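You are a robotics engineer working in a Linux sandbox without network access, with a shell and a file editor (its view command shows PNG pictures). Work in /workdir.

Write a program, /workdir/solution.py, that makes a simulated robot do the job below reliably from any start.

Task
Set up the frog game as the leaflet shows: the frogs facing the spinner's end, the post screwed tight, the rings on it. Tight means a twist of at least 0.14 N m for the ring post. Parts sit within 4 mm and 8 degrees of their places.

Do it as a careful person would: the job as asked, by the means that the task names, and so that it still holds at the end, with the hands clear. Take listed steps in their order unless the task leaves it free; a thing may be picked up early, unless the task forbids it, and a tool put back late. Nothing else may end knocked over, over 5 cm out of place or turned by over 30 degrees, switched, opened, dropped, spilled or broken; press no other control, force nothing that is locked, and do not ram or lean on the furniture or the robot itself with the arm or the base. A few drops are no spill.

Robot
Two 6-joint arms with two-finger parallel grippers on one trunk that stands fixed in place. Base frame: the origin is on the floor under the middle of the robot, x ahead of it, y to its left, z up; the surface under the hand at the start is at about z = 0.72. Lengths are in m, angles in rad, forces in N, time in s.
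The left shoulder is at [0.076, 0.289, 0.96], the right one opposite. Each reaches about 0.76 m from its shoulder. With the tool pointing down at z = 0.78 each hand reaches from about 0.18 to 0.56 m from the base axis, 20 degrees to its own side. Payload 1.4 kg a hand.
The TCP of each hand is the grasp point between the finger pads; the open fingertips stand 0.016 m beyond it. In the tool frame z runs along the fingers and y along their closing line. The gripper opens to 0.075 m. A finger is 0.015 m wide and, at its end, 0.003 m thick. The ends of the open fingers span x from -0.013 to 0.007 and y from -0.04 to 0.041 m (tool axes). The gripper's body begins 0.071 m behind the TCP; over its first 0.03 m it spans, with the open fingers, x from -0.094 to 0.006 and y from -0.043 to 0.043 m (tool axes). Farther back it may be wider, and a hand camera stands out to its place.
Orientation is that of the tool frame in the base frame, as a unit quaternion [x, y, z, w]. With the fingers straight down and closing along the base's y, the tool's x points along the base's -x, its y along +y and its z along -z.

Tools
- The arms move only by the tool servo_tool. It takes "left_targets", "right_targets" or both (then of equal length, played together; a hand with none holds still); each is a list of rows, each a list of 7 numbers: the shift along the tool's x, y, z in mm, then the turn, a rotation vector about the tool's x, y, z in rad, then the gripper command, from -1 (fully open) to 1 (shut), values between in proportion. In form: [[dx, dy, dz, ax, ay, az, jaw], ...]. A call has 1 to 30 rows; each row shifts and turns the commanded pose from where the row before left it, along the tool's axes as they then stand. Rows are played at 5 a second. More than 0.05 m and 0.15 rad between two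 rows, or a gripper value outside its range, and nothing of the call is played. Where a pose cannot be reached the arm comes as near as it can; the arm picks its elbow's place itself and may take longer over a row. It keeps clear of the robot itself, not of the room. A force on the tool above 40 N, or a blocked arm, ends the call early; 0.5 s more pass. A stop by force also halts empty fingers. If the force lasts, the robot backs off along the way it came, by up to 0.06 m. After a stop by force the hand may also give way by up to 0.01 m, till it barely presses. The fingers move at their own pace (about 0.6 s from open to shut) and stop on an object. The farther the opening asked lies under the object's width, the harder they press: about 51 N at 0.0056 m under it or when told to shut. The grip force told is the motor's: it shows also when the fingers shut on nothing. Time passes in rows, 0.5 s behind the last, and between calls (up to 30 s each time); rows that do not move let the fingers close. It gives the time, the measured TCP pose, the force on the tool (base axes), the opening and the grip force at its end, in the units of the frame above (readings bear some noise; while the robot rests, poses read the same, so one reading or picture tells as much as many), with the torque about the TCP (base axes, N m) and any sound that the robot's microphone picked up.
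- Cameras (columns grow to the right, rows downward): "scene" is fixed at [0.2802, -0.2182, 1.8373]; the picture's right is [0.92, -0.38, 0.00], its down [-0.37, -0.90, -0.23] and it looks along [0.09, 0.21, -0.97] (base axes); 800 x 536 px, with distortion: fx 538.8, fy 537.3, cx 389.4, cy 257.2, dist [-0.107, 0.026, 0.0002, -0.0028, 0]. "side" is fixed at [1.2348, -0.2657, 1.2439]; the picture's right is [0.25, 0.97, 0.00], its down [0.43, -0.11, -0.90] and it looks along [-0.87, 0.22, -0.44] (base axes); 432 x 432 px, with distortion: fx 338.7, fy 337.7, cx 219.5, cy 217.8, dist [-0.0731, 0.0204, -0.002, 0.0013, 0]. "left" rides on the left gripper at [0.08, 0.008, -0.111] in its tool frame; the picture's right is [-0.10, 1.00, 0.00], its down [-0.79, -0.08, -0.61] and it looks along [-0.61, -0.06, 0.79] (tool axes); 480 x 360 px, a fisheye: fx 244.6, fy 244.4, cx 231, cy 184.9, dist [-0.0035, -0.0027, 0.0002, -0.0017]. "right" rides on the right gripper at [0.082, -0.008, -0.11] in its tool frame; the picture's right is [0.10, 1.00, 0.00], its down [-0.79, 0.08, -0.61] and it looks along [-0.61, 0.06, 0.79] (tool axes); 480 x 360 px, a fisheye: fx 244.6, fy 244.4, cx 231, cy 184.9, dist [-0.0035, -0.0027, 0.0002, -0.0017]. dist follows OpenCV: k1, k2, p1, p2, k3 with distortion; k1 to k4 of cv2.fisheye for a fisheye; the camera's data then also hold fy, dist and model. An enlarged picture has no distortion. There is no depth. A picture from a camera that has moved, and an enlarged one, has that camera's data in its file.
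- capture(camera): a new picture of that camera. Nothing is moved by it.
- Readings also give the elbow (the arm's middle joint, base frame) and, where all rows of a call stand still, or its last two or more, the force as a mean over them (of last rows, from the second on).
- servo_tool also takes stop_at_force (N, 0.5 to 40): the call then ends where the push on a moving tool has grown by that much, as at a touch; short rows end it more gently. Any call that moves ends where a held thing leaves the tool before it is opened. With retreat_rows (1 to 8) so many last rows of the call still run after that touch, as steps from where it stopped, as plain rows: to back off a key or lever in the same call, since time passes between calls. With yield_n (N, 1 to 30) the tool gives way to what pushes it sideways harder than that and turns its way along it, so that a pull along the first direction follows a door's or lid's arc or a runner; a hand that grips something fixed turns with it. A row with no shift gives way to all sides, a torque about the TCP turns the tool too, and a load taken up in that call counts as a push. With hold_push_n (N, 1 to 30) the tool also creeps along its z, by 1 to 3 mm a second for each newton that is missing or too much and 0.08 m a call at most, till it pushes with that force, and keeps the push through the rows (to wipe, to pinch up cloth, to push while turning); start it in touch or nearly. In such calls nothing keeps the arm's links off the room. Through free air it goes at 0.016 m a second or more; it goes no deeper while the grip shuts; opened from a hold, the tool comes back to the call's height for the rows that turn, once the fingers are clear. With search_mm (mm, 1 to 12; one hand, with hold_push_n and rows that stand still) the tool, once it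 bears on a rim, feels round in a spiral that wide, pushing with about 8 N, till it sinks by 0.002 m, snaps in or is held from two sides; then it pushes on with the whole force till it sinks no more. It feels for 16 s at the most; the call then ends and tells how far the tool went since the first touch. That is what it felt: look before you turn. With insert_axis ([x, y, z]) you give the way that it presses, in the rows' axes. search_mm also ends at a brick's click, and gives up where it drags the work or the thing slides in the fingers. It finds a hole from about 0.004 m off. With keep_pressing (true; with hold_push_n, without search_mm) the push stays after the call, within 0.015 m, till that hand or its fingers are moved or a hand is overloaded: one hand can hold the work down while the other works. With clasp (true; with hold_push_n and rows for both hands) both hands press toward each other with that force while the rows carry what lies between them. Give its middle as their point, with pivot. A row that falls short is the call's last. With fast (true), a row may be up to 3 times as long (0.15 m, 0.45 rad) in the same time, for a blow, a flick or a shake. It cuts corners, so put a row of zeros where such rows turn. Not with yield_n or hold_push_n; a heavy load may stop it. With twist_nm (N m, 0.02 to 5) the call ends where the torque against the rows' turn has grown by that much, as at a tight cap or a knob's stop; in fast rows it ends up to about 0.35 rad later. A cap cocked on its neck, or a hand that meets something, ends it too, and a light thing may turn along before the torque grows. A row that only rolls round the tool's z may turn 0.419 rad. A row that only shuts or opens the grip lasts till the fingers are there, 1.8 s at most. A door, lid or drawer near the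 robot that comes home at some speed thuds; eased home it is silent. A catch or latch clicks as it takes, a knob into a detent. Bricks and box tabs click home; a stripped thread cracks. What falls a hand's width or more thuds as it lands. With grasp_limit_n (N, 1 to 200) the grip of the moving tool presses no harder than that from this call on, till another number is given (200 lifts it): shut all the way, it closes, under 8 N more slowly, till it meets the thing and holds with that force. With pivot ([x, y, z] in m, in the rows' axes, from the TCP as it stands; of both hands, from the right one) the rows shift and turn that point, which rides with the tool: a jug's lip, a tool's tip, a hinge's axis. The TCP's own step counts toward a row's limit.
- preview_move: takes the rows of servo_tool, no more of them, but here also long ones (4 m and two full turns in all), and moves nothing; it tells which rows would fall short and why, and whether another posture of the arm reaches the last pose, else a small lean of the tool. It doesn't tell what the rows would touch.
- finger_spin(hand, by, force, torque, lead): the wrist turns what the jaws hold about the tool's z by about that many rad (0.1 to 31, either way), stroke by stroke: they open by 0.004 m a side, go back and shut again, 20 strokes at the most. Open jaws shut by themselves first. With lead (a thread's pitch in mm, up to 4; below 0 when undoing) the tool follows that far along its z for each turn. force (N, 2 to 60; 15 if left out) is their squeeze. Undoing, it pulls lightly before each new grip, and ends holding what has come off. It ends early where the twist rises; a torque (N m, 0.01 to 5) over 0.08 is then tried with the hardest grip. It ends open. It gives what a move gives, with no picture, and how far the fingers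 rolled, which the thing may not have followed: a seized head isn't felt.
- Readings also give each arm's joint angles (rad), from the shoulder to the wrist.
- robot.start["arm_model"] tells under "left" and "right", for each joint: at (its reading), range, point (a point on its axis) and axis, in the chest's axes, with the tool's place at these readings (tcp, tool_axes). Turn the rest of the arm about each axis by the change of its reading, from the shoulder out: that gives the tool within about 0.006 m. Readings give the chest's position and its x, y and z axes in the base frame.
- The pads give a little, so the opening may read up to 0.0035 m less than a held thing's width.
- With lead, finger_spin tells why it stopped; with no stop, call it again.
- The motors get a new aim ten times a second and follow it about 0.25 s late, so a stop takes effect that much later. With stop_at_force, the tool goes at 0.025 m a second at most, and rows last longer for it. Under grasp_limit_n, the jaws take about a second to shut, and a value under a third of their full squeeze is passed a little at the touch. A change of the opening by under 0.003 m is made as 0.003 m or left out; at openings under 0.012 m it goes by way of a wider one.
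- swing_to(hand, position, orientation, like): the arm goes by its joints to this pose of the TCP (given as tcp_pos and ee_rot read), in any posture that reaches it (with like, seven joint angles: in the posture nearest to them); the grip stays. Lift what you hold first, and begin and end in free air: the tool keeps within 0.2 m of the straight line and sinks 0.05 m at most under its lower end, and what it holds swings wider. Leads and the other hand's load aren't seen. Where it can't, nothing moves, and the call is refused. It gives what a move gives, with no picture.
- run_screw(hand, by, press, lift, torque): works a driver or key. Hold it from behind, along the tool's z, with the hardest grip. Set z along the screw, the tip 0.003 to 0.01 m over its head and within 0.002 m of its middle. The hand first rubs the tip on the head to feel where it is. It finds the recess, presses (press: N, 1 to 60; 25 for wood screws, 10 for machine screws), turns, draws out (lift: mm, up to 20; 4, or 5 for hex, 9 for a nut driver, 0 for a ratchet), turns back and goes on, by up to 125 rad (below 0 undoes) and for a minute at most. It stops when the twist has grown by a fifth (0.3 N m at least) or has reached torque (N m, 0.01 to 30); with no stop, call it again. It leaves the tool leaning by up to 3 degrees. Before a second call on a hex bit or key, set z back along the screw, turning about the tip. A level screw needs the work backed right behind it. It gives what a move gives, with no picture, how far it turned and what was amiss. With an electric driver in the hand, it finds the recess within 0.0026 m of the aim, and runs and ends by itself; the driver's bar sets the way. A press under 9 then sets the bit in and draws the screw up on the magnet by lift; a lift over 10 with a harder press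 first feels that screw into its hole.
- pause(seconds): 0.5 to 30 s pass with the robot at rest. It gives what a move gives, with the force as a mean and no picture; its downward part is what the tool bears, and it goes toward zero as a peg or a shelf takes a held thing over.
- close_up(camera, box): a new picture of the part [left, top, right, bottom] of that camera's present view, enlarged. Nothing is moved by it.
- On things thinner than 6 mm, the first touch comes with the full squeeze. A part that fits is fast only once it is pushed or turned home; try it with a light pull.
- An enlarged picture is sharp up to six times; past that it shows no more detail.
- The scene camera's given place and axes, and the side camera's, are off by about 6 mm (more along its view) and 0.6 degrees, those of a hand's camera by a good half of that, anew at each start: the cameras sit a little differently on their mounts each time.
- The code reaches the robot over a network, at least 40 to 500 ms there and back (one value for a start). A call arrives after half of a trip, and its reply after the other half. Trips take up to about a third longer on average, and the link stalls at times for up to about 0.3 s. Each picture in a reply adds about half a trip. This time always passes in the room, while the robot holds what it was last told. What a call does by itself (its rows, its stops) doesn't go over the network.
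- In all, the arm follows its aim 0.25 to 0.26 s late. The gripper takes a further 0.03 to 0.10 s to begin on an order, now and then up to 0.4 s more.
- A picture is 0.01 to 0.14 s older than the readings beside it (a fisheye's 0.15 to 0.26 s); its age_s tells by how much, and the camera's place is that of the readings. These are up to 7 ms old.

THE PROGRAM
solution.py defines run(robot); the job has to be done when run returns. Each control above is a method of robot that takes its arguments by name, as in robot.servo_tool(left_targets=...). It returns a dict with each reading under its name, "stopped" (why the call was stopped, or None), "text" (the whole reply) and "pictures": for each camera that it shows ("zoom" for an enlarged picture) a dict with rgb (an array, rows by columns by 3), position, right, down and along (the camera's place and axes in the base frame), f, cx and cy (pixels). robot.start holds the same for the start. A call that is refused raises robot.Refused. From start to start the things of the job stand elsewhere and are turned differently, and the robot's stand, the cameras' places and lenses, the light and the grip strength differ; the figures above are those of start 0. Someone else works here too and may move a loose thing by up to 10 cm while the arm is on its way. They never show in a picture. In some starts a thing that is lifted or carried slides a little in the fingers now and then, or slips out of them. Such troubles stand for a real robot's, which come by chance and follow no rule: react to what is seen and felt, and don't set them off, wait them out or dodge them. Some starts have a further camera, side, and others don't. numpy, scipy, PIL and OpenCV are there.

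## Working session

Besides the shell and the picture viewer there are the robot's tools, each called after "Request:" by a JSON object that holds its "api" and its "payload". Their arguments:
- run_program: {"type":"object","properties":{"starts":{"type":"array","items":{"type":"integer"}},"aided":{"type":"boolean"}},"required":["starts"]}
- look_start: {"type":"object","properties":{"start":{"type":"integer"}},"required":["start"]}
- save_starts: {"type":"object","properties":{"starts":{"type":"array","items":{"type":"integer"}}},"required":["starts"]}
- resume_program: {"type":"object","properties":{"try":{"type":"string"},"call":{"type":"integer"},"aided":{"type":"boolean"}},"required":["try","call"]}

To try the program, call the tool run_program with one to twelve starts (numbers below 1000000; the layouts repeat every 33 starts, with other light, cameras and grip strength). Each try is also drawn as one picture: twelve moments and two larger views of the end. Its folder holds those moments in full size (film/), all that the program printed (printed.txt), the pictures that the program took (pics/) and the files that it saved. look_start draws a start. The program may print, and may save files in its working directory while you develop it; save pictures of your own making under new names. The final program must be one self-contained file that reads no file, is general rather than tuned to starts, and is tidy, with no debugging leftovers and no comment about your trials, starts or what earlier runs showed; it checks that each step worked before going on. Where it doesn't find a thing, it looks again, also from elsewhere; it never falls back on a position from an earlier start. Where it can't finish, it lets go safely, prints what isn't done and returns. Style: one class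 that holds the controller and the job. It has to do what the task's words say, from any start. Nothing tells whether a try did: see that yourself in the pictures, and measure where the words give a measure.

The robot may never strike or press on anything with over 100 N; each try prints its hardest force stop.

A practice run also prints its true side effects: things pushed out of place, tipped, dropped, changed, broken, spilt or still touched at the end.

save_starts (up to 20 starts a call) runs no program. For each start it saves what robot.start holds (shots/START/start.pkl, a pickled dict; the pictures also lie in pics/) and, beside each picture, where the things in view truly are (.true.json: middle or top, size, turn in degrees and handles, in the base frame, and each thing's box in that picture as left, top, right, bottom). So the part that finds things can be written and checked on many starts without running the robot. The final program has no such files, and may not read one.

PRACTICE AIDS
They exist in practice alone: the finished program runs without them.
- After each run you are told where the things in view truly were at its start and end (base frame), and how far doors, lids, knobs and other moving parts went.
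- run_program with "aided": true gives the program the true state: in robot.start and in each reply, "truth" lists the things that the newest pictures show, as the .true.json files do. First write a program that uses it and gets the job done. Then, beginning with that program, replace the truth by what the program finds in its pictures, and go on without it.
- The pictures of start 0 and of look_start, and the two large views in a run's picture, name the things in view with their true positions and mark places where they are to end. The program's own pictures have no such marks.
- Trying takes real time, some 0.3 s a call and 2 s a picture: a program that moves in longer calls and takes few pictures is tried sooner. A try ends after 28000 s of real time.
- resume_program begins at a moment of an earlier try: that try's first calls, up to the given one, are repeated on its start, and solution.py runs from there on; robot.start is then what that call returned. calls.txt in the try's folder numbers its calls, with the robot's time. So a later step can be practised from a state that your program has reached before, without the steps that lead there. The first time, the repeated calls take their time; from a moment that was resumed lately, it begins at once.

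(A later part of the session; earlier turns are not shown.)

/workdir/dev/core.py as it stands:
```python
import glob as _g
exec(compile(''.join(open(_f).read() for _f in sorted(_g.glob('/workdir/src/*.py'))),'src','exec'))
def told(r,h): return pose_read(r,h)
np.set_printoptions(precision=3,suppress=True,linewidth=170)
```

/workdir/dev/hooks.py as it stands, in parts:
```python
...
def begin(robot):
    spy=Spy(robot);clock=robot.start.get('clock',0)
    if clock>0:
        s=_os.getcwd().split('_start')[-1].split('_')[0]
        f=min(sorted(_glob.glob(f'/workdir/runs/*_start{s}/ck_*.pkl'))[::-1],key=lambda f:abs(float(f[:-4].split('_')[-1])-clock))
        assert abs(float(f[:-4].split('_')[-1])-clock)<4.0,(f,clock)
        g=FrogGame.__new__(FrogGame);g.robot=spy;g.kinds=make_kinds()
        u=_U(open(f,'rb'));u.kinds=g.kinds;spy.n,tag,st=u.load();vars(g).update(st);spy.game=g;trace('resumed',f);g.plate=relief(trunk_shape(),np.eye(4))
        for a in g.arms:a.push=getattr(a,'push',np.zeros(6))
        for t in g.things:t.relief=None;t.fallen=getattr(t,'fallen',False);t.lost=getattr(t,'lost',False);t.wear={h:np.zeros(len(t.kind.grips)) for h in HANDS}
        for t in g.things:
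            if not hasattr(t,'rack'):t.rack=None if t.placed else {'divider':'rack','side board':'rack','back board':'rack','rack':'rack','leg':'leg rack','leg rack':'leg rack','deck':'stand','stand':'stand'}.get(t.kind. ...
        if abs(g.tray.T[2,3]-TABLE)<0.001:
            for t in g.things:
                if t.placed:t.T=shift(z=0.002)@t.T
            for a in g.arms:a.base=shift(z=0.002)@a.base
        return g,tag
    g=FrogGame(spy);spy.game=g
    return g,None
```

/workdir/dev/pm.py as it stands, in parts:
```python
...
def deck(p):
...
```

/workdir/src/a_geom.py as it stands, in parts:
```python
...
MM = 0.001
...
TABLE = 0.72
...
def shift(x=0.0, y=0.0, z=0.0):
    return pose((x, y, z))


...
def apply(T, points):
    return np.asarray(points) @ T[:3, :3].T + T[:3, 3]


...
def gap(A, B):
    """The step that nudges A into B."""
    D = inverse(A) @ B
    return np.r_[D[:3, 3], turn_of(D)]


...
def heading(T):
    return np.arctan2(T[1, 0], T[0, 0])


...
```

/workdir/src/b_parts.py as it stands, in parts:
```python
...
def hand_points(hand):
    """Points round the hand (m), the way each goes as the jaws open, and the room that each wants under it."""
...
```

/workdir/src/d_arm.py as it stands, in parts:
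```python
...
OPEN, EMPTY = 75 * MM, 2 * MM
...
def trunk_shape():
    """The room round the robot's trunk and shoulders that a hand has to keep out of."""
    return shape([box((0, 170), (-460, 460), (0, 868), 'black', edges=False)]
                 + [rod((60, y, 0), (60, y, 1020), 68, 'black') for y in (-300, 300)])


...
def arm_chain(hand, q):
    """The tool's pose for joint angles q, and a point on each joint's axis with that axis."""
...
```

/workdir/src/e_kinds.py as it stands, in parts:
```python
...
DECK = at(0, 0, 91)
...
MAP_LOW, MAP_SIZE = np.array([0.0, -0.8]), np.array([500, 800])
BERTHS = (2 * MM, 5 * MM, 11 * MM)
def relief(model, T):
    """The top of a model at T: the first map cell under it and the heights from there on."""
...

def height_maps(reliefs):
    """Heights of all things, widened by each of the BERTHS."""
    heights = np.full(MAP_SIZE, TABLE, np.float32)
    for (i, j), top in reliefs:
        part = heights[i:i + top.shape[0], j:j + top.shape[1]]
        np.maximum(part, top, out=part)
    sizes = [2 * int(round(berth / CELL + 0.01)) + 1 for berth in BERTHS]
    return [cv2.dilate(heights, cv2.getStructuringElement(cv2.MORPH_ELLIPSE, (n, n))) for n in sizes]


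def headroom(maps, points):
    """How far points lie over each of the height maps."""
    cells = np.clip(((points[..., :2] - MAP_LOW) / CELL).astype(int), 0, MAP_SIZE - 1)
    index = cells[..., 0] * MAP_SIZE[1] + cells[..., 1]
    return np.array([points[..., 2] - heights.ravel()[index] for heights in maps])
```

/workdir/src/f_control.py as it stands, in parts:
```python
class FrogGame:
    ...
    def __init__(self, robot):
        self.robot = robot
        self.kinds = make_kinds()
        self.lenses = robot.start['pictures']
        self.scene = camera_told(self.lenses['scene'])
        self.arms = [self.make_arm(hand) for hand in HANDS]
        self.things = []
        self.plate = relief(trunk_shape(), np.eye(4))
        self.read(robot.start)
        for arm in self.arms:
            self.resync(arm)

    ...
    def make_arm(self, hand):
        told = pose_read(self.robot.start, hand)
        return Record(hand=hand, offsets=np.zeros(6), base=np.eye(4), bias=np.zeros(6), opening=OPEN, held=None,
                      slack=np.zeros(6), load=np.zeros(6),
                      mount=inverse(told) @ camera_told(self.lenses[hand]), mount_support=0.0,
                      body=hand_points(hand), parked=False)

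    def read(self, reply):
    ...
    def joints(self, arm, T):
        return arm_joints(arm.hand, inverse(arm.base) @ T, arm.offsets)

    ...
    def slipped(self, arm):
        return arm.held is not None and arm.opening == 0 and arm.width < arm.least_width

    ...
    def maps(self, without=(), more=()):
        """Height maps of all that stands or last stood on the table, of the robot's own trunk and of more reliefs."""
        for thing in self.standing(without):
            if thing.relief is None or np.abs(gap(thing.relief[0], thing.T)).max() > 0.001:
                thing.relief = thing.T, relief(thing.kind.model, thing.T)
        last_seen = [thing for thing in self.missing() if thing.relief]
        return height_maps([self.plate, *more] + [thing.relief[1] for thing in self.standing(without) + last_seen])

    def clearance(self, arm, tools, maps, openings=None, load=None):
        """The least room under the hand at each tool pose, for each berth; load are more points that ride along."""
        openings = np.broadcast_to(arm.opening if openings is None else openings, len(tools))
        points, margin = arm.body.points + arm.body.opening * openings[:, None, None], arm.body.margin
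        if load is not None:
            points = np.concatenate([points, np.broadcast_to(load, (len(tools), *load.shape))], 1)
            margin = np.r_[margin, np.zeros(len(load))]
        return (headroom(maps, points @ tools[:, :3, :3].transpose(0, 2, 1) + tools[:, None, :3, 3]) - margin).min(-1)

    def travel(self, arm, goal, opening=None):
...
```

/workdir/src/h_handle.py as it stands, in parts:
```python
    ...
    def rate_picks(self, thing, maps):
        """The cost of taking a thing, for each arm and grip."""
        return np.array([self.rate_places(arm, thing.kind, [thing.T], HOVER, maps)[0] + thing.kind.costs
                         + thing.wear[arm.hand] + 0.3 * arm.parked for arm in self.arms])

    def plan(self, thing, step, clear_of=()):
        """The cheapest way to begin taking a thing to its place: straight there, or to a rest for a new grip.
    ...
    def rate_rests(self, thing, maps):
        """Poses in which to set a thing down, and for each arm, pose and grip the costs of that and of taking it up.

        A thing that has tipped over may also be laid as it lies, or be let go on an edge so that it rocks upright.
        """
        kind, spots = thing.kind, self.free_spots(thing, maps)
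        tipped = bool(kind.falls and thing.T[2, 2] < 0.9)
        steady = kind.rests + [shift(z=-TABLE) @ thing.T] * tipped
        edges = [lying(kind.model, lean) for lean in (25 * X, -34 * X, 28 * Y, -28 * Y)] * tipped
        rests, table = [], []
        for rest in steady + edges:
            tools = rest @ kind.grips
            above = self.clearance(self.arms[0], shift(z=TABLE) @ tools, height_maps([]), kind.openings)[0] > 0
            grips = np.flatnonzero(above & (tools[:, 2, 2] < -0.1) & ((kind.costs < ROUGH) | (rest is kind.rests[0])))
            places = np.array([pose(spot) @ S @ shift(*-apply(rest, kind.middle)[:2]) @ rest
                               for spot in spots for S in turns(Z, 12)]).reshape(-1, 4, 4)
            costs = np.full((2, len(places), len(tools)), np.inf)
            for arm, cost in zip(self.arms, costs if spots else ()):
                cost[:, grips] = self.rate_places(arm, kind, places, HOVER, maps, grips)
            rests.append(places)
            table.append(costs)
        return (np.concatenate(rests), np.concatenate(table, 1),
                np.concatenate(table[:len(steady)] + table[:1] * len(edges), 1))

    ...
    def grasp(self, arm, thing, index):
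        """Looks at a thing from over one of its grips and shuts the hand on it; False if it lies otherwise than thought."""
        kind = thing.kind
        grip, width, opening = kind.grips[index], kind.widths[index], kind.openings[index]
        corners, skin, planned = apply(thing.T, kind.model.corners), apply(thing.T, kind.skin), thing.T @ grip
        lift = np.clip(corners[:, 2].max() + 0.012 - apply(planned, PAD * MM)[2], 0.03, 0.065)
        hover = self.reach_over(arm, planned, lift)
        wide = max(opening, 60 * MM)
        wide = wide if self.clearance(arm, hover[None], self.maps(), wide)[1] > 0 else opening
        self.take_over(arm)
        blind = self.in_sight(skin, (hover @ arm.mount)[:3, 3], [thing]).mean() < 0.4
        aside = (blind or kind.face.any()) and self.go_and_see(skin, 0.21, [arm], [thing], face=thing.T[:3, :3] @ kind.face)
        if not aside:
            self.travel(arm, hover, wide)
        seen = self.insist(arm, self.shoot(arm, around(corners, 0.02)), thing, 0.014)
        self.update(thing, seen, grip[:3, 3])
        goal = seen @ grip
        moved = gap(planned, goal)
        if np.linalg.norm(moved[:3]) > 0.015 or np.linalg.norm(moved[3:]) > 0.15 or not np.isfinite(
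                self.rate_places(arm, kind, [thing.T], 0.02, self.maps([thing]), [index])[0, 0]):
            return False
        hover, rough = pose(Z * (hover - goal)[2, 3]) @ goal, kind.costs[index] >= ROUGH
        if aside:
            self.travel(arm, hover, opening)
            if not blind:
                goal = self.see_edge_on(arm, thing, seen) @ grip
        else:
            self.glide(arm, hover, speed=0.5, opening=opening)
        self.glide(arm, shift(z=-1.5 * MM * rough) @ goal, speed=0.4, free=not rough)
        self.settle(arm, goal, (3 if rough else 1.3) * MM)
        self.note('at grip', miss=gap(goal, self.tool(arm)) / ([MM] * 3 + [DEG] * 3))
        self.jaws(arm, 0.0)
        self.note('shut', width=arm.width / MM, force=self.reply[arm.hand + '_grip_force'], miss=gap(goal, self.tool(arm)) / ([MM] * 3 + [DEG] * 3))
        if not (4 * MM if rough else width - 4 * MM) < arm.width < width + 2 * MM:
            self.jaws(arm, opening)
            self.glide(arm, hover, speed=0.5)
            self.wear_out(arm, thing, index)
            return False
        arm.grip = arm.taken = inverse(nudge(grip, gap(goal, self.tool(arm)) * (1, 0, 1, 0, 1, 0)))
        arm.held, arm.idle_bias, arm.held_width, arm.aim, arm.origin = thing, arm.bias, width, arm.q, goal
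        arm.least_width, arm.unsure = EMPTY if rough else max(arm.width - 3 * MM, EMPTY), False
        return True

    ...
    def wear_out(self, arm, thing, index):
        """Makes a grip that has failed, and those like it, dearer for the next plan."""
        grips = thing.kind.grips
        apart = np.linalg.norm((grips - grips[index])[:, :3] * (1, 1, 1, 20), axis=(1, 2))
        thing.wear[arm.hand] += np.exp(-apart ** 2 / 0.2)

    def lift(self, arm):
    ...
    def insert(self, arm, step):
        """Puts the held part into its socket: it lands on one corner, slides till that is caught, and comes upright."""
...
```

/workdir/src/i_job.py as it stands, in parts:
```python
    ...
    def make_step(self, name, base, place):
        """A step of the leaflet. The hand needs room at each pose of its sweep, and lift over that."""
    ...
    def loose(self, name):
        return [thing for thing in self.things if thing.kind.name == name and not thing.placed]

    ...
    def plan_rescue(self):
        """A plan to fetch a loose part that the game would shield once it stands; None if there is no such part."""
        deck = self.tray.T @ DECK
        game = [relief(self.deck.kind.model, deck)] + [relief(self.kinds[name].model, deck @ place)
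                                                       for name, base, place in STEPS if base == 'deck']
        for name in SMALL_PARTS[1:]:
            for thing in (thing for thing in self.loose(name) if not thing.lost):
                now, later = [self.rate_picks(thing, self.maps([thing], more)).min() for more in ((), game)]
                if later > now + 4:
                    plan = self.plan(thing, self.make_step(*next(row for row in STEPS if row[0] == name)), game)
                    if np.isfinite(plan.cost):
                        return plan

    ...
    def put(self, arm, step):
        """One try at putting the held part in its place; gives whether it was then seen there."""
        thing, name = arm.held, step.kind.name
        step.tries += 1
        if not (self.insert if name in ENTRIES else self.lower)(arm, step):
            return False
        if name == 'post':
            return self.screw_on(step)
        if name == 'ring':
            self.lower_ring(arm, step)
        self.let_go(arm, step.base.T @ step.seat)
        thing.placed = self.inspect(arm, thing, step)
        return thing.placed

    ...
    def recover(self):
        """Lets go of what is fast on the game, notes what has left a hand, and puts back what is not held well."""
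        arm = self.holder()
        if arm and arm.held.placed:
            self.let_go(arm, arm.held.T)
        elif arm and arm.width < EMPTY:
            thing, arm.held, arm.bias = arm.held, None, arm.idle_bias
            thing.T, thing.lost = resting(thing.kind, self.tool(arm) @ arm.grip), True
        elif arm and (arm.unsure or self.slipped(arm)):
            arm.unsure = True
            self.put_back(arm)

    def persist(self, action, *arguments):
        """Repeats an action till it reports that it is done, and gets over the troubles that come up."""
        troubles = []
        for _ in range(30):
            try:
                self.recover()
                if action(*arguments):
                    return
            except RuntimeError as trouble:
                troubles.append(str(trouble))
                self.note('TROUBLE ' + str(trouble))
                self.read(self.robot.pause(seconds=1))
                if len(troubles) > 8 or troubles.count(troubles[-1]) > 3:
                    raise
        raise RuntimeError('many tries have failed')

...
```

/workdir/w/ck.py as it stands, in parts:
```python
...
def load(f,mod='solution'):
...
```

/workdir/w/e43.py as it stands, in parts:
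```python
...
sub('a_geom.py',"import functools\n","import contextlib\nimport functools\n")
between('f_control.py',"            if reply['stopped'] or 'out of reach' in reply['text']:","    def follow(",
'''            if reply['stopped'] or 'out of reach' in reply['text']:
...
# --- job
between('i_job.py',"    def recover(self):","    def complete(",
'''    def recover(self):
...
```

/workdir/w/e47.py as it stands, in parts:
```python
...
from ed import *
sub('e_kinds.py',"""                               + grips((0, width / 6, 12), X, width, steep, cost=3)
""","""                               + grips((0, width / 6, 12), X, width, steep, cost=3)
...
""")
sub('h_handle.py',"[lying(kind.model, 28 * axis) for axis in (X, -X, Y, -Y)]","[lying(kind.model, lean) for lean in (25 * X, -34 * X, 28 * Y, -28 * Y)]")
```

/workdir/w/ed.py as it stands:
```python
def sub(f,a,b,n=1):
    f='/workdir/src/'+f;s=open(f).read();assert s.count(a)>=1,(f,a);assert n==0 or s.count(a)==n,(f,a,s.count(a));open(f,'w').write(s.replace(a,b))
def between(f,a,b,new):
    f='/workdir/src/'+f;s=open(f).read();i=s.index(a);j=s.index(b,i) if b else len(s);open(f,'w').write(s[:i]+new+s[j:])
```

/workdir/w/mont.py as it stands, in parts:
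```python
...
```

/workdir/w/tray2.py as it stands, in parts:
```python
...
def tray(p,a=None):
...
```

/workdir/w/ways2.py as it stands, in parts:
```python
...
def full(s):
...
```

```bash
cd /workdir && cp -r src old/src_047pre && cat > /tmp/e.py <<'E'
import sys;sys.path.insert(0,'w')
from ed import *
sub('f_control.py','''        return (headroom(maps, points @ tools[:, :3, :3].transpose(0, 2, 1) + tools[:, None, :3, 3]) - margin).min(-1)
''','''        placed = points @ tools[:, :3, :3].transpose(0, 2, 1) + tools[:, None, :3, 3]
        room = (headroom(maps, placed) - margin).min(-1)
        near = np.flatnonzero(((placed[..., 0] < 0.2) & (placed[..., 2] < 0.92)).any(1) & (room[0] > 0))
        for k, q in zip(near, self.joints(arm, tools[near])[0]):
            room[:, k] = np.minimum(room[:, k], headroom(self.guard, apply(arm_chain(arm.hand, q)[0], points[k])).min(-1))
        return room
''')
sub('f_control.py','''        """The least room under the hand at each tool pose, for each berth; load are more points that ride along."""
''','''        """The least room under the hand at each tool pose, for each berth; load are more points that ride along.

        The robot guards its trunk by its readings, so near the trunk the hand also needs room where it is read to be.
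        """
''')
sub('f_control.py','''        self.plate = relief(trunk_shape(), np.eye(4))
''','''        self.plate = relief(trunk_shape(), np.eye(4))
        self.guard = height_maps([relief(trunk_shape(), shift(x=5 * MM, z=14 * MM))], 0.0)
''')
sub('e_kinds.py','''def height_maps(reliefs):
    """Heights of all things, widened by each of the BERTHS."""
    heights = np.full(MAP_SIZE, TABLE, np.float32)''','''def height_maps(reliefs, floor=TABLE):
    """Heights of all things, widened by each of the BERTHS."""
    heights = np.full(MAP_SIZE, floor, np.float32)''')
sub('h_handle.py','''        grip, width, opening = kind.grips[index], kind.widths[index], kind.openings[index]
        corners''','''        grip, width, opening = kind.grips[index], kind.widths[index], kind.openings[index]
        wear = self.wear_out(arm, thing, index)
        corners''')
sub('h_handle.py','''self.maps([thing]), [index])[0, 0]):
            return False''','''self.maps([thing]), [index])[0, 0]):
            thing.wear[arm.hand] = wear
            return False''')
sub('h_handle.py','''            self.wear_out(arm, thing, index)
            return False
''','''            return False
        thing.wear[arm.hand], arm.index = wear, index
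''')
sub('h_handle.py','''        """Makes a grip that has failed, and those like it, dearer for the next plan."""
        grips = thing.kind.grips
''','''        """Makes a grip, and those like it, dearer for the next plan; gives the wear as it was before."""
        grips, wear = thing.kind.grips, thing.wear[arm.hand]
''')
sub('h_handle.py','''        thing.wear[arm.hand] += np.exp(-apart ** 2 / 0.2)
''','''        thing.wear[arm.hand] = wear + 2 * np.exp(-apart ** 2 / 0.2)
        return wear
''')
sub('i_job.py','''        elif arm and (arm.unsure or self.slipped(arm)):
            arm.unsure = True
''','''        elif arm and (arm.unsure or self.slipped(arm) or arm.failures > 7):
            arm.unsure = True
            if arm.failures > 7:
                self.wear_out(arm, arm.held, arm.index)
''')
sub('i_job.py','''                self.read(self.robot.pause(seconds=1))
''','''                self.read(self.robot.pause(seconds=1))
                for arm in self.arms:
                    arm.failures += 3
''')
sub('i_job.py','''        step.tries += 1
''','''        step.tries += 1
        arm.failures += 1 if step.kind.face.any() or name == 'deck' else 2
''')
sub('h_handle.py','''        arm.least_width, arm.unsure = EMPTY if rough else max(arm.width - 3 * MM, EMPTY), False''',
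'''        arm.least_width, arm.unsure, arm.failures = EMPTY if rough else max(arm.width - 3 * MM, EMPTY), False, 0''')
sub('f_control.py','''body=hand_points(hand), parked=False)''','''body=hand_points(hand), parked=False, failures=0)''')
sub('../dev/hooks.py','''g.plate=relief(trunk_shape(),np.eye(4))
''','''g.plate=relief(trunk_shape(),np.eye(4));g.guard=height_maps([relief(trunk_shape(),shift(x=5*MM,z=14*MM))],0.0)
        for a in g.arms:a.failures=0
''')
E
python3 /tmp/e.py && cat w/ck.py && cat > /tmp/b.py <<'E'
import sys,glob,time;sys.path[:0]=['dev','w']
from ck import *
S,g=load(glob.glob('runs/045*/ck_0401*')[0])
g.note=lambda *a,**k:None
g.guard=S['height_maps']([S['relief'](S['trunk_shape'](),S['shift'](x=0.005,z=0.014))],0.0) if isinstance(S,dict) else S.height_maps([S.relief(S.trunk_shape(),S.shift(x=0.005,z=0.014))],0.0)
STEPS=S['STEPS'] if isinstance(S,dict) else S.STEPS
for t in g.things:print(t.kind.name,t.placed,t.lost,t.T[:3,3].round(3))
for k in (10,11,12,13,15):
  step=g.make_step(*STEPS[k])
  for t in g.loose(step.kind.name):
    t0=time.time();p=g.plan(t,step);print(k,t.kind.name,p.cost,p.arm.hand,p.rest is not None,(t.T@t.kind.grips[p.grip])[:3,2].round(2),time.time()-t0)
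E
python3 build.py p3; OMP_NUM_THREADS=1 python3 /tmp/b.py
```

```text
"""load a checkpoint offline"""
import sys,os,pickle,glob
import numpy as np
def load(f,mod='solution'):
    sys.path.insert(0,'/workdir')
    cwd=os.getcwd();os.makedirs('/tmp/ck',exist_ok=True);os.chdir('/tmp/ck')
    S=__import__(mod);os.chdir(cwd)
    g=S.FrogGame.__new__(S.FrogGame);g.kinds=S.make_kinds()
    u=S._U(open(f,'rb'));u.kinds=g.kinds;n,tag,st=u.load();vars(g).update(st);g.plate=S.relief(S.trunk_shape(),np.eye(4))
    for t in g.things:t.relief=None
    if abs(g.tray.T[2,3]-S.TABLE)<0.001:
        for t in g.things:
            if t.placed:t.T=S.shift(z=0.002)@t.T
        for a in g.arms:a.base=S.shift(z=0.002)@a.base
    g.note=lambda *a,**k:None
    return S,g
2393 lines
tray True False [0.42 0.11 0.72]
deck True False [0.42 0.11 0.81]
stand False False [0.46 0.39 0.75]
rack False False [ 0.5  -0.16  0.72]
divider True False [0.42 0.07 0.73]
divider True False [0.42 0.14 0.73]
side board False False [ 0.5  -0.16  0.73]
side board False False [ 0.5  -0.19  0.73]
back board False False [ 0.51 -0.23  0.73]
leg rack False False [0.27 0.37 0.72]
leg True False [0.5  0.   0.73]
leg True False [0.33 0.   0.73]
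leg True False [0.33 0.21 0.73]
leg True False [0.5  0.21 0.73]
post True False [0.29 0.02 0.73]
large frog True False [0.45 0.11 0.81]
small frog False False [ 0.22 -0.11  0.72]
small frog True False [0.46 0.17 0.81]
spinner False False [ 0.38 -0.37  0.73]
ring False False [ 0.27 -0.06  0.72]
ring False False [0.22 0.02 0.72]
ring False False [ 0.44 -0.29  0.72]
ring False False [ 0.35 -0.17  0.72]
10 small frog inf left False [-0.06 -0.5  -0.87] 0.9556410312652588
11 spinner 2.1642149502713686 right False [ 0.33  0.09 -0.94] 0.05063343048095703
12 back board 3.119765603593631 right False [ 0.76  0.05 -0.64] 0.024344682693481445
13 side board 3.9798067695333885 right False [ 0.85  0.06 -0.53] 0.022641658782958984
13 side board inf left False [-0.1  -0.01 -0.99] 0.023032426834106445
15 ring 3.391194608782558 left False [ 0.  0. -1.] 0.6358087062835693
15 ring inf left False [ 0.01  0.41 -0.91] 0.5639951229095459
15 ring 7.59313088974386 right False [ 0.02 -0.27 -0.96] 0.8523576259613037
15 ring 4.967115037244039 right False [ 0.04  0.27 -0.96] 0.5810856819152832
```

```bash
cd /workdir && sed -i "s/    for t in g.things:t.relief=None/    g.guard=S.height_maps([S.relief(S.trunk_shape(),S.shift(x=0.005,z=0.014))],0.0)\n    for t in g.things:t.relief=None/" w/ck.py && cat > /tmp/b.py <<'E'
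import sys,glob,time;sys.path[:0]=['dev','w']
from ck import *
S,g=load(glob.glob('runs/045*/ck_0401*')[0])
np.set_printoptions(precision=3,suppress=True,linewidth=170)
for a in g.arms:print(a.offsets,S.gap(np.eye(4),a.base))
guard=g.guard
for t in g.loose('small frog')+g.loose('ring')[1:2]:
  print(t.T[:3,3],np.degrees(S.heading(t.T)))
  for gd in (guard,S.height_maps([],0.0)):
    g.guard=gd
    p=g.rate_picks(t,g.maps([t]));print(np.isfinite(p).sum(1))
    for i in np.argsort(p.ravel())[:6]:
        s,k=np.unravel_index(i,p.shape);T=t.T@t.kind.grips[k]
        if np.isfinite(p[s,k]):print('  ',s,k,p[s,k].round(2),'x',T[:3,0],'z',T[:3,2],g.joints(g.arms[s],T))
  # kinematic only
  for a in g.arms:
    Ts=t.T@t.kind.grips;q,room=g.joints(a,Ts);g.guard=S.height_maps([],0.0)
    c=g.clearance(a,Ts,g.maps([t]),t.kind.openings)[0];print(a.hand,(room>0.04).sum(),(c>0).sum(),len(Ts))
    for k in np.flatnonzero(c>0)[:30]:print('     ',k,'x',Ts[k,:3,0],'z',Ts[k,:3,2],q[k],room[k].round(2))
E
OMP_NUM_THREADS=1 python3 /tmp/b.py
```

```text
[ 0.006  0.007 -0.003 -0.081 -0.012  0.074] [ 0.002  0.012  0.     0.003 -0.012  0.   ]
[-0.002  0.011  0.004  0.046 -0.021 -0.021] [ 0.032 -0.003 -0.004 -0.01  -0.014  0.   ]
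[ 0.224 -0.109  0.72 ] 173.13591033130746
[8 1]
   1 42 4.89 x [-0.86   0.104  0.5  ] z [-0.496  0.06  -0.866] (array([ 0.565,  0.801,  1.986,  0.724,  0.356, -0.585]), np.float64(0.6182016173428746))
   0 591 7.37 x [ 0.661  0.283 -0.695] z [-0.639 -0.273 -0.719] (array([-0.986,  1.073,  1.242,  1.088, -0.751, -1.905]), np.float64(0.15426664898339673))
   0 592 7.64 x [ 0.615  0.263 -0.743] z [-0.683 -0.292 -0.669] (array([-0.963,  1.113,  1.194,  1.146, -0.813, -1.956]), np.float64(0.10251456256882166))
   0 260 8.26 x [-0.141  0.989 -0.035] z [ 0.005 -0.035 -0.999] (array([-1.203,  1.085,  1.127,  0.974, -0.008, -0.305]), np.float64(0.2746618685322932))
   0 615 8.37 x [ 0.661  0.283 -0.695] z [-0.639 -0.273 -0.719] (array([-0.986,  1.049,  1.24 ,  1.114, -0.751, -1.905]), np.float64(0.15387226373009857))
   0 616 8.65 x [ 0.615  0.263 -0.743] z [-0.683 -0.292 -0.669] (array([-0.963,  1.088,  1.193,  1.171, -0.813, -1.957]), np.float64(0.1021038738181527))
[22 25]
   1 1 1.27 x [-0.111 -0.921  0.375] z [-0.045 -0.372 -0.927] (array([ 1.069,  0.733,  1.992,  0.712, -0.104,  0.386]), np.float64(0.6206489930402359))
   1 42 2.39 x [-0.86   0.104  0.5  ] z [-0.496  0.06  -0.866] (array([ 0.565,  0.801,  1.986,  0.724,  0.356, -0.585]), np.float64(0.6182016173428746))
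   1 43 2.75 x [-0.921  0.111  0.375] z [-0.372  0.045 -0.927] (array([ 0.605,  0.687,  2.108,  0.588,  0.287, -0.659]), np.float64(0.6669936171402344))
   1 3 3.09 x [-0.119 -0.987  0.105] z [-0.012 -0.104 -0.995] (array([ 1.01 ,  0.511,  2.27 ,  0.394, -0.007,  0.464]), np.float64(0.7320078916634484))
   1 4 3.11 x [-0.119 -0.992 -0.035] z [ 0.004  0.035 -0.999] (array([0.971, 0.414, 2.404, 0.232, 0.054, 0.503]), np.float64(0.6426929455332754))
   1 2 3.16 x [-0.116 -0.963  0.242] z [-0.029 -0.24  -0.97 ] (array([ 1.043,  0.618,  2.133,  0.554, -0.059,  0.425]), np.float64(0.6770204582143207))
left 367 86 776
      1 x [-0.111 -0.921  0.375] z [-0.045 -0.372 -0.927] [-1.053  0.737  2.019  0.152 -0.226  2.464] -0.55
      2 x [-0.116 -0.963  0.242] z [-0.029 -0.24  -0.97 ] [-1.085  0.752  1.891  0.376 -0.139  2.473] -0.56
      3 x [-0.119 -0.987  0.105] z [-0.012 -0.104 -0.995] [-1.117  0.795  1.741  0.596 -0.057  2.492] -0.58
      4 x [-0.119 -0.992 -0.035] z [ 0.004  0.035 -0.999] [-1.147  0.865  1.567  0.818  0.018  2.518] -0.61
      5 x [-0.118 -0.978 -0.174] z [ 0.021  0.172 -0.985] [-1.176  0.959  1.363  1.05   0.087  2.552] -0.64
      36 x [ 0.823 -0.099 -0.559] z [-0.555  0.067 -0.829] [-1.073  1.247  0.847  1.505 -0.47  -2.365] -0.31
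      37 x [ 0.738 -0.089 -0.669] z [-0.664  0.08  -0.743] [-1.035  1.516  0.356  1.859 -0.555 -2.46 ] -0.4
      38 x [ 0.638 -0.077 -0.766] z [-0.761  0.092 -0.643] [-1.002  1.608  0.243  2.028 -0.627 -2.567] -0.51
      42 x [-0.86   0.104  0.5  ] z [-0.496  0.06  -0.866] [-0.974  1.62   0.243  1.726 -0.383  0.698] -0.2
      43 x [-0.921  0.111  0.375] z [-0.372  0.045 -0.927] [-1.002  1.454  0.512  1.51  -0.291  0.762] 0.03
      81 x [ 0.083  0.69  -0.719] z [-0.086 -0.714 -0.695] [-1.066  0.727  2.107 -0.313 -0.435 -0.535] 0.67
      200 x [-0.119 -0.992 -0.035] z [ 0.004  0.035 -0.999] [-1.14   0.849  1.599  0.802  0.018  2.511] -0.6
      201 x [-0.118 -0.978 -0.174] z [ 0.021  0.172 -0.985] [-1.17   0.942  1.396  1.033  0.087  2.546] -0.64
      218 x [ 0.092  0.761 -0.643] z [-0.077 -0.638 -0.766] [-1.083  0.706  2.036 -0.124 -0.377 -0.561] 0.64
      219 x [ 0.086  0.714 -0.695] z [-0.083 -0.69  -0.719] [-1.066  0.705  2.098 -0.247 -0.419 -0.549] 0.66
      220 x [ 0.08   0.664 -0.743] z [-0.089 -0.738 -0.669] [-1.049  0.713  2.154 -0.374 -0.461 -0.533] 0.69
      224 x [-0.119 -0.992 -0.035] z [ 0.004  0.035 -0.999] [-1.14   0.824  1.594  0.833  0.018  2.511] -0.6
      225 x [-0.118 -0.978 -0.174] z [ 0.021  0.172 -0.985] [-1.17   0.919  1.39   1.061  0.087  2.546] -0.63
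      242 x [ 0.092  0.761 -0.643] z [-0.077 -0.638 -0.766] [-1.083  0.671  2.035 -0.089 -0.377 -0.562] 0.64
      243 x [ 0.086  0.714 -0.695] z [-0.083 -0.69  -0.719] [-1.066  0.668  2.098 -0.211 -0.419 -0.55 ] 0.66
      244 x [ 0.08   0.664 -0.743] z [-0.089 -0.738 -0.669] [-1.049  0.674  2.156 -0.338 -0.462 -0.534] 0.69
      245 x [ 0.074  0.611 -0.788] z [-0.094 -0.782 -0.616] [-1.032  0.689  2.208 -0.47  -0.504 -0.514] 0.71
      255 x [ 0.102 -0.712 -0.695] z [-0.098  0.688 -0.719] [-1.226  1.591  0.243  2.141  0.147  2.908] -1.0
      256 x [ 0.095 -0.662 -0.743] z [-0.105  0.736 -0.669] [-1.23   1.608  0.243  2.194  0.155  2.921] -1.01
      257 x [ 0.087 -0.609 -0.788] z [-0.112  0.78  -0.616] [-1.234  1.626  0.243  2.246  0.162  2.933] -1.02
      260 x [-0.141  0.989 -0.035] z [ 0.005 -0.035 -0.999] [-1.203  1.085  1.127  0.974 -0.008 -0.305] 0.27
      261 x [-0.139  0.975 -0.174] z [ 0.025 -0.172 -0.985] [-1.191  0.942  1.398  0.71  -0.042 -0.312] 0.38
      279 x [ 0.102 -0.712 -0.695] z [-0.098  0.688 -0.719] [-1.226  1.571  0.243  2.16   0.148  2.908] -1.0
      280 x [ 0.095 -0.662 -0.743] z [-0.105  0.736 -0.669] [-1.23   1.589  0.243  2.213  0.155  2.92 ] -1.01
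      281 x [ 0.087 -0.609 -0.788] z [-0.112  0.78  -0.616] [-1.234  1.608  0.243  2.265  0.162  2.933] -1.02
right 310 85 776
      1 x [-0.111 -0.921  0.375] z [-0.045 -0.372 -0.927] [ 1.069  0.733  1.992  0.712 -0.104  0.386] 0.62
      2 x [-0.116 -0.963  0.242] z [-0.029 -0.24  -0.97 ] [ 1.043  0.618  2.133  0.554 -0.059  0.425] 0.68
      3 x [-0.119 -0.987  0.105] z [-0.012 -0.104 -0.995] [ 1.01   0.511  2.27   0.394 -0.007  0.464] 0.73
      4 x [-0.119 -0.992 -0.035] z [ 0.004  0.035 -0.999] [0.971 0.414 2.404 0.232 0.054 0.503] 0.64
      5 x [-0.118 -0.978 -0.174] z [ 0.021  0.172 -0.985] [0.923 0.327 2.532 0.072 0.126 0.542] 0.51
      24 x [ 0.077  0.638 -0.766] z [-0.092 -0.761 -0.643] [ 1.067  0.853  1.845  1.212 -0.26  -2.851] -0.83
      36 x [ 0.823 -0.099 -0.559] z [-0.555  0.067 -0.829] [0.712 0.564 2.214 0.737 0.461 2.435] -0.38
      37 x [ 0.738 -0.089 -0.669] z [-0.664  0.08  -0.743] [0.653 0.675 2.094 0.896 0.52  2.548] -0.49
      38 x [ 0.638 -0.077 -0.766] z [-0.761  0.092 -0.643] [0.605 0.798 1.965 1.061 0.564 2.66 ] -0.6
      42 x [-0.86   0.104  0.5  ] z [-0.496  0.06  -0.866] [ 0.565  0.801  1.986  0.724  0.356 -0.585] 0.62
      43 x [-0.921  0.111  0.375] z [-0.372  0.045 -0.927] [ 0.605  0.687  2.108  0.588  0.287 -0.659] 0.67
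      81 x [ 0.083  0.69  -0.719] z [-0.086 -0.714 -0.695] [ 1.059  0.808  1.899  1.132 -0.247 -2.827] -0.81
      200 x [-0.119 -0.992 -0.035] z [ 0.004  0.035 -0.999] [0.981 0.426 2.381 0.243 0.054 0.493] 0.67
      201 x [-0.118 -0.978 -0.174] z [ 0.021  0.172 -0.985] [0.934 0.338 2.513 0.079 0.124 0.531] 0.53
      218 x [ 0.092  0.761 -0.643] z [-0.077 -0.638 -0.766] [ 1.044  0.716  1.988  1.029 -0.224 -2.788] -0.77
      219 x [ 0.086  0.714 -0.695] z [-0.083 -0.69  -0.719] [ 1.058  0.778  1.913  1.114 -0.237 -2.817] -0.8
      220 x [ 0.08   0.664 -0.743] z [-0.089 -0.738 -0.669] [ 1.071  0.841  1.837  1.198 -0.248 -2.845] -0.83
      224 x [-0.119 -0.992 -0.035] z [ 0.004  0.035 -0.999] [0.98  0.384 2.375 0.291 0.054 0.494] 0.67
      225 x [-0.118 -0.978 -0.174] z [ 0.021  0.172 -0.985] [0.933 0.291 2.505 0.134 0.124 0.532] 0.54
      242 x [ 0.092  0.761 -0.643] z [-0.077 -0.638 -0.766] [ 1.043  0.683  1.987  1.063 -0.225 -2.788] -0.77
      243 x [ 0.086  0.714 -0.695] z [-0.083 -0.69  -0.719] [ 1.058  0.745  1.914  1.145 -0.237 -2.817] -0.8
      244 x [ 0.08   0.664 -0.743] z [-0.089 -0.738 -0.669] [ 1.071  0.809  1.84   1.227 -0.248 -2.844] -0.83
      245 x [ 0.074  0.611 -0.788] z [-0.094 -0.782 -0.616] [ 1.083  0.874  1.765  1.309 -0.258 -2.872] -0.86
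      255 x [ 0.102 -0.712 -0.695] z [-0.098  0.688 -0.719] [ 0.545  0.332  2.838 -0.446  0.73   1.052] 0.21
      256 x [ 0.095 -0.662 -0.743] z [-0.105  0.736 -0.669] [ 0.491  0.377  2.853 -0.507  0.809  1.09 ] 0.19
      257 x [ 0.087 -0.609 -0.788] z [-0.112  0.78  -0.616] [ 0.437  0.432  2.862 -0.563  0.89   1.129] 0.18
      260 x [-0.141  0.989 -0.035] z [ 0.005 -0.035 -0.999] [ 0.778  0.302  2.609  0.194  0.01  -2.183] -0.17
      261 x [-0.139  0.975 -0.174] z [ 0.025 -0.172 -0.985] [ 0.867  0.339  2.511  0.349 -0.093 -2.277] -0.26
      279 x [ 0.102 -0.712 -0.695] z [-0.098  0.688 -0.719] [ 0.544  0.252  2.835 -0.363  0.73   1.054] 0.21
      280 x [ 0.095 -0.662 -0.743] z [-0.105  0.736 -0.669] [ 0.49   0.294  2.853 -0.423  0.81   1.091] 0.19
[0.217 0.023 0.72 ] -1.109818249187829
[0 0]
[1 2]
   0 25 3.06 x [-0.231  0.933  0.276] z [-0.066  0.268 -0.961] (array([-1.112,  0.968,  1.496,  1.029,  0.061, -0.291]), np.float64(0.4223994060679916))
   1 265 3.42 x [-0.267 -0.924  0.276] z [-0.076 -0.265 -0.961] (array([1.19 , 1.011, 1.367, 0.977, 0.009, 0.124]), np.float64(0.3706485113668662))
   1 264 4.21 x [-0.253 -0.878  0.407] z [-0.113 -0.391 -0.914] (array([ 1.195,  1.168,  1.117,  1.208, -0.003,  0.116]), np.float64(0.23538348800976))
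left 170 3 288
      25 x [-0.231  0.933  0.276] z [-0.066  0.268 -0.961] [-1.112  0.968  1.496  1.029  0.061 -0.291] 0.42
      264 x [-0.253 -0.878  0.407] z [-0.113 -0.391 -0.914] [-0.743  0.585  2.454 -0.008 -0.372  1.992] -0.08
      265 x [-0.267 -0.924  0.276] z [-0.076 -0.265 -0.961] [-0.811  0.547  2.397  0.137 -0.24   2.04 ] -0.13
right 177 3 288
      25 x [-0.231  0.933  0.276] z [-0.066  0.268 -0.961] [ 0.964  0.53   2.389 -0.026  0.247 -2.292] -0.28
      264 x [-0.253 -0.878  0.407] z [-0.113 -0.391 -0.914] [ 1.195  1.168  1.117  1.208 -0.003  0.116] 0.24
      265 x [-0.267 -0.924  0.276] z [-0.076 -0.265 -0.961] [1.19  1.011 1.367 0.977 0.009 0.124] 0.37
```

```bash
cd /workdir && cat > w/selfc2.py <<'E'
import pickle,glob,re,sys,numpy as np
src=''.join(open(f).read() for f in sorted(glob.glob('src/*.py')));exec(src)
np.set_printoptions(precision=1,suppress=True,linewidth=170)
D=pickle.load(open('w/selfc.pkl','rb'))
out=[]
for hand,T,sh,hit in D:
    if not hit or sh>0.0125:continue
    b=hand_points(hand);P=apply(shift(x=sh)@T,b.points+b.opening*OPEN)
    if abs(np.abs(P[:,1])-0.3).min()<0.08 and P[:,2].max()>0.868 and (np.hypot(P[:,0]-0.06,np.abs(P[:,1])-0.3)<0.1).any():continue
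    m=(P[:,2]<0.868)&(np.abs(P[:,1])<0.46)
    if not m.any():continue
    k=np.flatnonzero(m)[np.argmin(P[m,0])]
    out.append((hit,sh/MM,*P[k]/MM,*(b.points[k]/MM)))
out=np.array(out)
for name,m in (('tip',out[:,7]>0),('finger',(out[:,7]<=0)&(out[:,7]>-51)),('body',(out[:,7]<=-51)&(out[:,5]<50)),('cam',out[:,5]>50)):
    for h in (1,2):
        mm=m&(out[:,0]==h)
        if mm.any():print(name,h,mm.sum(),np.percentile(out[mm,2],[0,10,50,90,100]))
print(out[np.argsort(-out[:,2])][:25])
E
python3 w/selfc2.py
```

```text
tip 1 22 [138.8 146.8 160.9 164.7 166.5]
tip 2 4 [160.6 161.3 163.3 164.3 164.7]
finger 1 73 [112.1 155.1 162.4 166.1 171.2]
finger 2 29 [142.6 151.2 162.5 168.1 171. ]
body 1 11 [ 65.8 118.4 144.7 158.6 160. ]
body 2 24 [118.2 130.6 151.4 167.6 211. ]
cam 1 48 [ 90.5 118.2 156.9 161.4 164.2]
cam 2 39 [112.5 150.4 160.6 162.3 164.7]
[[   2.    12.   211.   446.   771.9  -30.6   58.5 -175. ]
 [   2.     6.   181.9  -17.3  835.3  -81.4   46.9 -175. ]
 [   1.    10.   171.2 -449.1  786.9  -76.7  -23.   -50. ]
 [   2.    11.   171.   456.   797.9  -59.3   23.   -50. ]
 [   1.    10.   169.6  -55.2  816.7  -94.    23.   -50. ]
 [   2.     5.   169.2  177.8  836.4  -94.   -23.   -50. ]
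 [   1.    10.   169.1  287.3  847.7   10.    23.   -50. ]
 [   2.    10.   168.8   65.3  832.4   10.   -23.   -50. ]
 [   2.     7.   168.8   55.1  843.9  -98.   -46.  -100. ]
 [   2.    10.   167.9  395.5  784.4   10.   -23.   -50. ]
 [   1.     6.   167.7  -56.7  815.9  -94.    23.   -50. ]
 [   1.     7.   167.5 -111.9  848.6  -94.    23.   -50. ]
 [   1.     9.   166.8 -206.2  783.8   10.    23.   -50. ]
 [   1.     3.   166.5  -28.6  854.     6.     0.    16. ]
 [   2.     7.   166.3    1.9  810.8  -94.    23.   -50. ]
 [   1.     8.   166.2 -407.5  781.    10.    23.   -50. ]
 [   1.    11.   166.1 -211.7  828.9  -94.    23.   -50. ]
 [   1.    10.   166.   336.5  790.4  -94.    23.   -50. ]
 [   1.    10.   166.  -252.6  850.8   10.    23.   -50. ]
 [   2.     4.   165.8  395.   842.6  -94.    23.   -50. ]
 [   1.     4.   165.7  203.   797.8  -94.   -23.   -50. ]
 [   1.     9.   165.4  370.5  842.3   10.   -23.   -50. ]
 [   1.     9.   165.3  -21.5  796.7  -94.    23.   -50. ]
 [   1.    10.   165.3 -374.9  814.   -94.   -23.   -50. ]
 [   2.     8.   165.2   47.3  816.3  -94.   -23.   -50. ]]
```

```bash
cd /workdir && cat > /tmp/e.py <<'E'
import sys;sys.path.insert(0,'w')
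from ed import *
sub('f_control.py','shift(x=5 * MM, z=14 * MM)','shift(x=-2 * MM, z=10 * MM)')
sub('h_handle.py','shift(z=TABLE) @ tools, height_maps([])','shift(x=0.5, z=TABLE) @ tools, height_maps([])')
sub('../dev/hooks.py','shift(x=5*MM,z=14*MM)','shift(x=-2*MM,z=10*MM)')
sub('../w/ck.py','S.shift(x=0.005,z=0.014)','S.shift(x=-0.002,z=0.010)')
sub('i_job.py','''        deck = self.tray.T @ DECK
        game = [relief(self.deck.kind.model, deck)] + [relief(self.kinds[name].model, deck @ place)
                                                       for name, base, place in STEPS if base == 'deck']
''','''        game = [relief(self.kinds[name].model, self.tray.T @ (DECK @ place if base == 'deck' else place))
                for name, base, place in STEPS]
''')
E
python3 /tmp/e.py; cat w/full.py w/stress.py; python3 build.py p3
```

```text
from stress import *
def tilt(p):return np.degrees(np.arccos(-(p.thing.T@p.thing.kind.grips[p.grip])[2,2]))
def full(s):
    t0=time.time();g.home=g.tray.T;out=[f'{(g.tray.T[:2,3]*1e3).round()}'];bad=0
    for k in range(4):
        p=g.plan_drag()
        if p is None:break
        g.tray.T=dragged(g.tray.T,p.point,p.way);out.append(f"DRAG{p.arm.hand[0]}{np.linalg.norm(p.way)*1e3:.0f}")
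    if k:out.append(f'{((g.tray.T-g.home)[:2,3]*1e3).round()} {np.degrees(gap(g.home,g.tray.T)[5]):.0f}')
    for i,row in enumerate(STEPS):
        for _ in range(5 if not g.deck.placed else 0):
            p=g.plan_rescue()
            if p is None:break
            out.append(f'RESCUE {p.thing.kind.name}');p.thing.T=p.rest
        step=g.make_step(*row);txt='';loose=g.loose(row[0])
        if not loose:continue
        for k in range(4):
            plan=min((g.plan(t,step) for t in loose),key=lambda p:p.cost)
            if not np.isfinite(plan.cost):
                maps=g.maps([plan.thing]);bad+=1
                txt+='['+''.join(a.hand[0] for a,p in zip(g.arms,g.rate_picks(plan.thing,maps)) if np.isfinite(p).any())+''.join(a.hand[0].upper() for a,p in zip(g.arms,g.rate_step(step,maps)) if np.isfinite(p).any())+f' {(apply(plan.thing.T,step.kind.middle)[:2]*1e3).round()}]';break
            txt+=f"{plan.arm.hand[0]}{plan.cost:.0f}/{tilt(plan):.0f}"+'R'*int(step.kind.costs[plan.grip]>=ROUGH)
            if plan.rest is None:break
            plan.thing.T=plan.rest;txt+='>';loose=[plan.thing]
        if plan.cost>4.5 or 'R' in txt or '-v' in sys.argv:out.append(row[0][:2]+':'+txt)
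        plan.thing.T=step.base.T@step.seat;plan.thing.placed=True
    print(s,'BAD' if bad else 'ok',f'{time.time()-t0:.0f}s',' '.join(out),flush=True)
if __name__=='__main__':
    for s in eval(sys.argv[2]):
        (world if sys.argv[1]=='real' else random_world)(s);full(s)
"""random layouts like the observed ones"""
from plan import *
from scipy.spatial import cKDTree
def dense(t):
    pts=[]
    for h in t.kind.model.hulls:
        c=cv2.convexHull((apply(t.T,h)[:,:2]*1e3).astype(np.float32))[:,0]
        for a,b in zip(c,np.roll(c,1,0)):pts+=list(np.linspace(a,b,int(np.linalg.norm(a-b)/3)+2))
    return np.array(pts)
LOOSE=['large frog','small frog','small frog','post','spinner']+['ring']*4
def random_world(seed):
    rng=np.random.default_rng(seed);s=seed%12
    g.things=[];[g.add(n,T) for n,T in W[s] if n not in LOOSE]
    g.tray=g.things[0];g.deck=g.things[1];g.tray.T=shift(z=0.722-g.tray.T[2,3])@g.tray.T
    c=np.array([rng.uniform(0.41,0.575),rng.uniform(-0.01,0.165)]);d=c-g.tray.T[:2,3]
    for t in g.things:t.T=shift(*d)@t.T
    D=np.concatenate([dense(t) for t in g.things]);maps=g.maps()
    for n in LOOSE:
        k=g.kinds[n]
        while True:
            p=c+[rng.uniform(-0.19,0.2),rng.uniform(-0.48,-0.05)]
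            if np.linalg.norm(p-(0.076,-0.289))>0.65 or p[0]<0.22:continue
            T=pose((*p,TABLE))@spin(Z*rng.uniform(0,7))@shift(*-apply(k.rests[0],k.middle)[:2])@k.rests[0]
            t=Record(kind=k,T=T);e=dense(t)
            if cKDTree(D).query(e)[0].min()>21 and headroom(maps,np.r_[p,TABLE+0.001])[0]>0:break
        g.add(n,T);D=np.r_[D,e]
    g.mark_mat()
if __name__=='__main__':
    for s in eval(sys.argv[1]):
        random_world(s);out=[]
        for t in g.things:
            if t.kind.name in LOOSE:
                maps=g.maps([t])
                c=min((g.rate_places(a,t.kind,[t.T],HOVER,maps)+t.kind.costs).min() for a in g.arms)
                if c>5.5:out.append(f'{t.kind.name} {c:.1f} {(apply(t.T,t.kind.middle)[:2]*1e3).round()}')
        print(s,(g.tray.T[:2,3]*1e3).round(),out,flush=True)
2392 lines
```

```bash
cd /workdir && python3 - <<'E'
s=open('w/full.py').read()
s=s.replace("(world if sys.argv[1]=='real' else random_world)(s);full(s)","""rng=np.random.default_rng(s)
        for a in g.arms:a.offsets=rng.normal(0,1,6)*[0.005,0.01,0.005,0.05,0.02,0.05]
        (world if sys.argv[1]=='real' else random_world)(s);full(s)""")
open('w/full.py','w').write(s)
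E
head -12 dev/fit.py; (OMP_NUM_THREADS=1 python3 w/full.py real "range(12)" > /tmp/f1.txt 2>&1 &) ; OMP_NUM_THREADS=1 python3 w/full.py rand "range(100,116)" > /tmp/f2.txt 2>&1; sleep 5; cat /tmp/f1.txt /tmp/f2.txt
```

```text
import sys;sys.path.insert(0,'/workdir/dev');sys.path.insert(0,'/workdir/w')
from core import *
from scipy.spatial import cKDTree
from mont import mont
import pickle
def draw(view,model,T,screens=(),s=2,img=None,col=None,gamma=1):
    im=cv2.resize(view.rgb[...,::-1],None,fx=s,fy=s,interpolation=cv2.INTER_CUBIC) if img is None else img
    if gamma!=1: im=(255*(im/255.)**gamma).astype(np.uint8)
    e=seen_edges(view,model,T,screens)
    for uv,n,k in zip(e.uv,e.normal,e.kind):
        q=(uv+0.5)*s-0.5;t=n[::-1]*[1,-1]*1.2
        cv2.line(im,tuple(np.round((q-t)*16).astype(int)),tuple(np.round((q+t)*16).astype(int)),col or ((255,0,255) if k else (255,255,0)),1,cv2.LINE_AA,4)
Still running in the background as job /tmp/bash_jobs.1000/b3a706f2ffed (pid 9525).
```

```bash
cat /tmp/f1.txt /tmp/f2.txt
```

```text
0 ok 46s [457.  -5.]
1 ok 36s [442.  60.]
2 ok 38s [515.  89.] DRAGl30 [-29.  -5.] 2 ba:r5/74
3 ok 42s [417. 104.]
4 ok 50s [493.  97.] DRAGl30 [-23. -19.] 1 la:r5/34
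5 ok 45s [513. 158.] DRAGl50 [-34.   8.] -10 po:r18/35R>l8/48>l3/0
6 ok 47s [509.   2.] DRAGr20 [-8. -7.] -4 RESCUE small frog RESCUE small frog
7 ok 54s [517. 152.] DRAGl50 [-27.   2.] -11 sp:r10/26R>l2/10
8 ok 39s [459. 103.]
9 ok 51s [450.   5.] RESCUE large frog
10 ok 28s [512.  55.] DRAGr30 [-27. -11.] -2
11 ok 33s [568.  -5.] DRAGr50 [-25. -27.] -9
100 BAD 34s [548.  94.] DRAGr40 DRAGl30 [-29. -23.] 1 sm:l6/26 ba:[r [ 706. -247.]]
101 ok 40s [566.  53.] DRAGr30 DRAGl10 [-35.  -8.] -3 ba:r5/74
102 BAD 47s [436.  93.] la:[rLR [ 634. -283.]]
103 ok 47s [462.  29.]
104 BAD 35s [548. 111.] DRAGr60 [-33.   2.] -13 sp:[LR [ 707. -173.]]
105 ok 47s [515. 164.] DRAGl50 [-30. -10.] -10 RESCUE ring
106 ok 27s [572.  -3.] DRAGr40 [-32.  -1.] -6 ba:r5/74
107 ok 38s [517.  74.] DRAGl30 [-26. -16.] -0 po:r16/32R>r5/48>r1/0 sm:r5/50
108 BAD 27s [551. 101.] DRAGl70 [-32. -18.] 15 le:l5/50 sm:[rL [ 496. -284.]] sp:[rLR [ 592. -325.]] ba:l5/74
109 ok 40s [500. 137.] DRAGl30 [-16.  -9.] -6
110 ok 29s [564.  80.] DRAGl40 DRAGr10 [-32. -17.] -4 ba:r5/74 si:r7/66
111 ok 55s [435.  20.]
112 ok 55s [429. 138.] DRAGl40 [-24. -15.] 7
113 ok 44s [422.  16.] sm:r15/26R>r2/18
```

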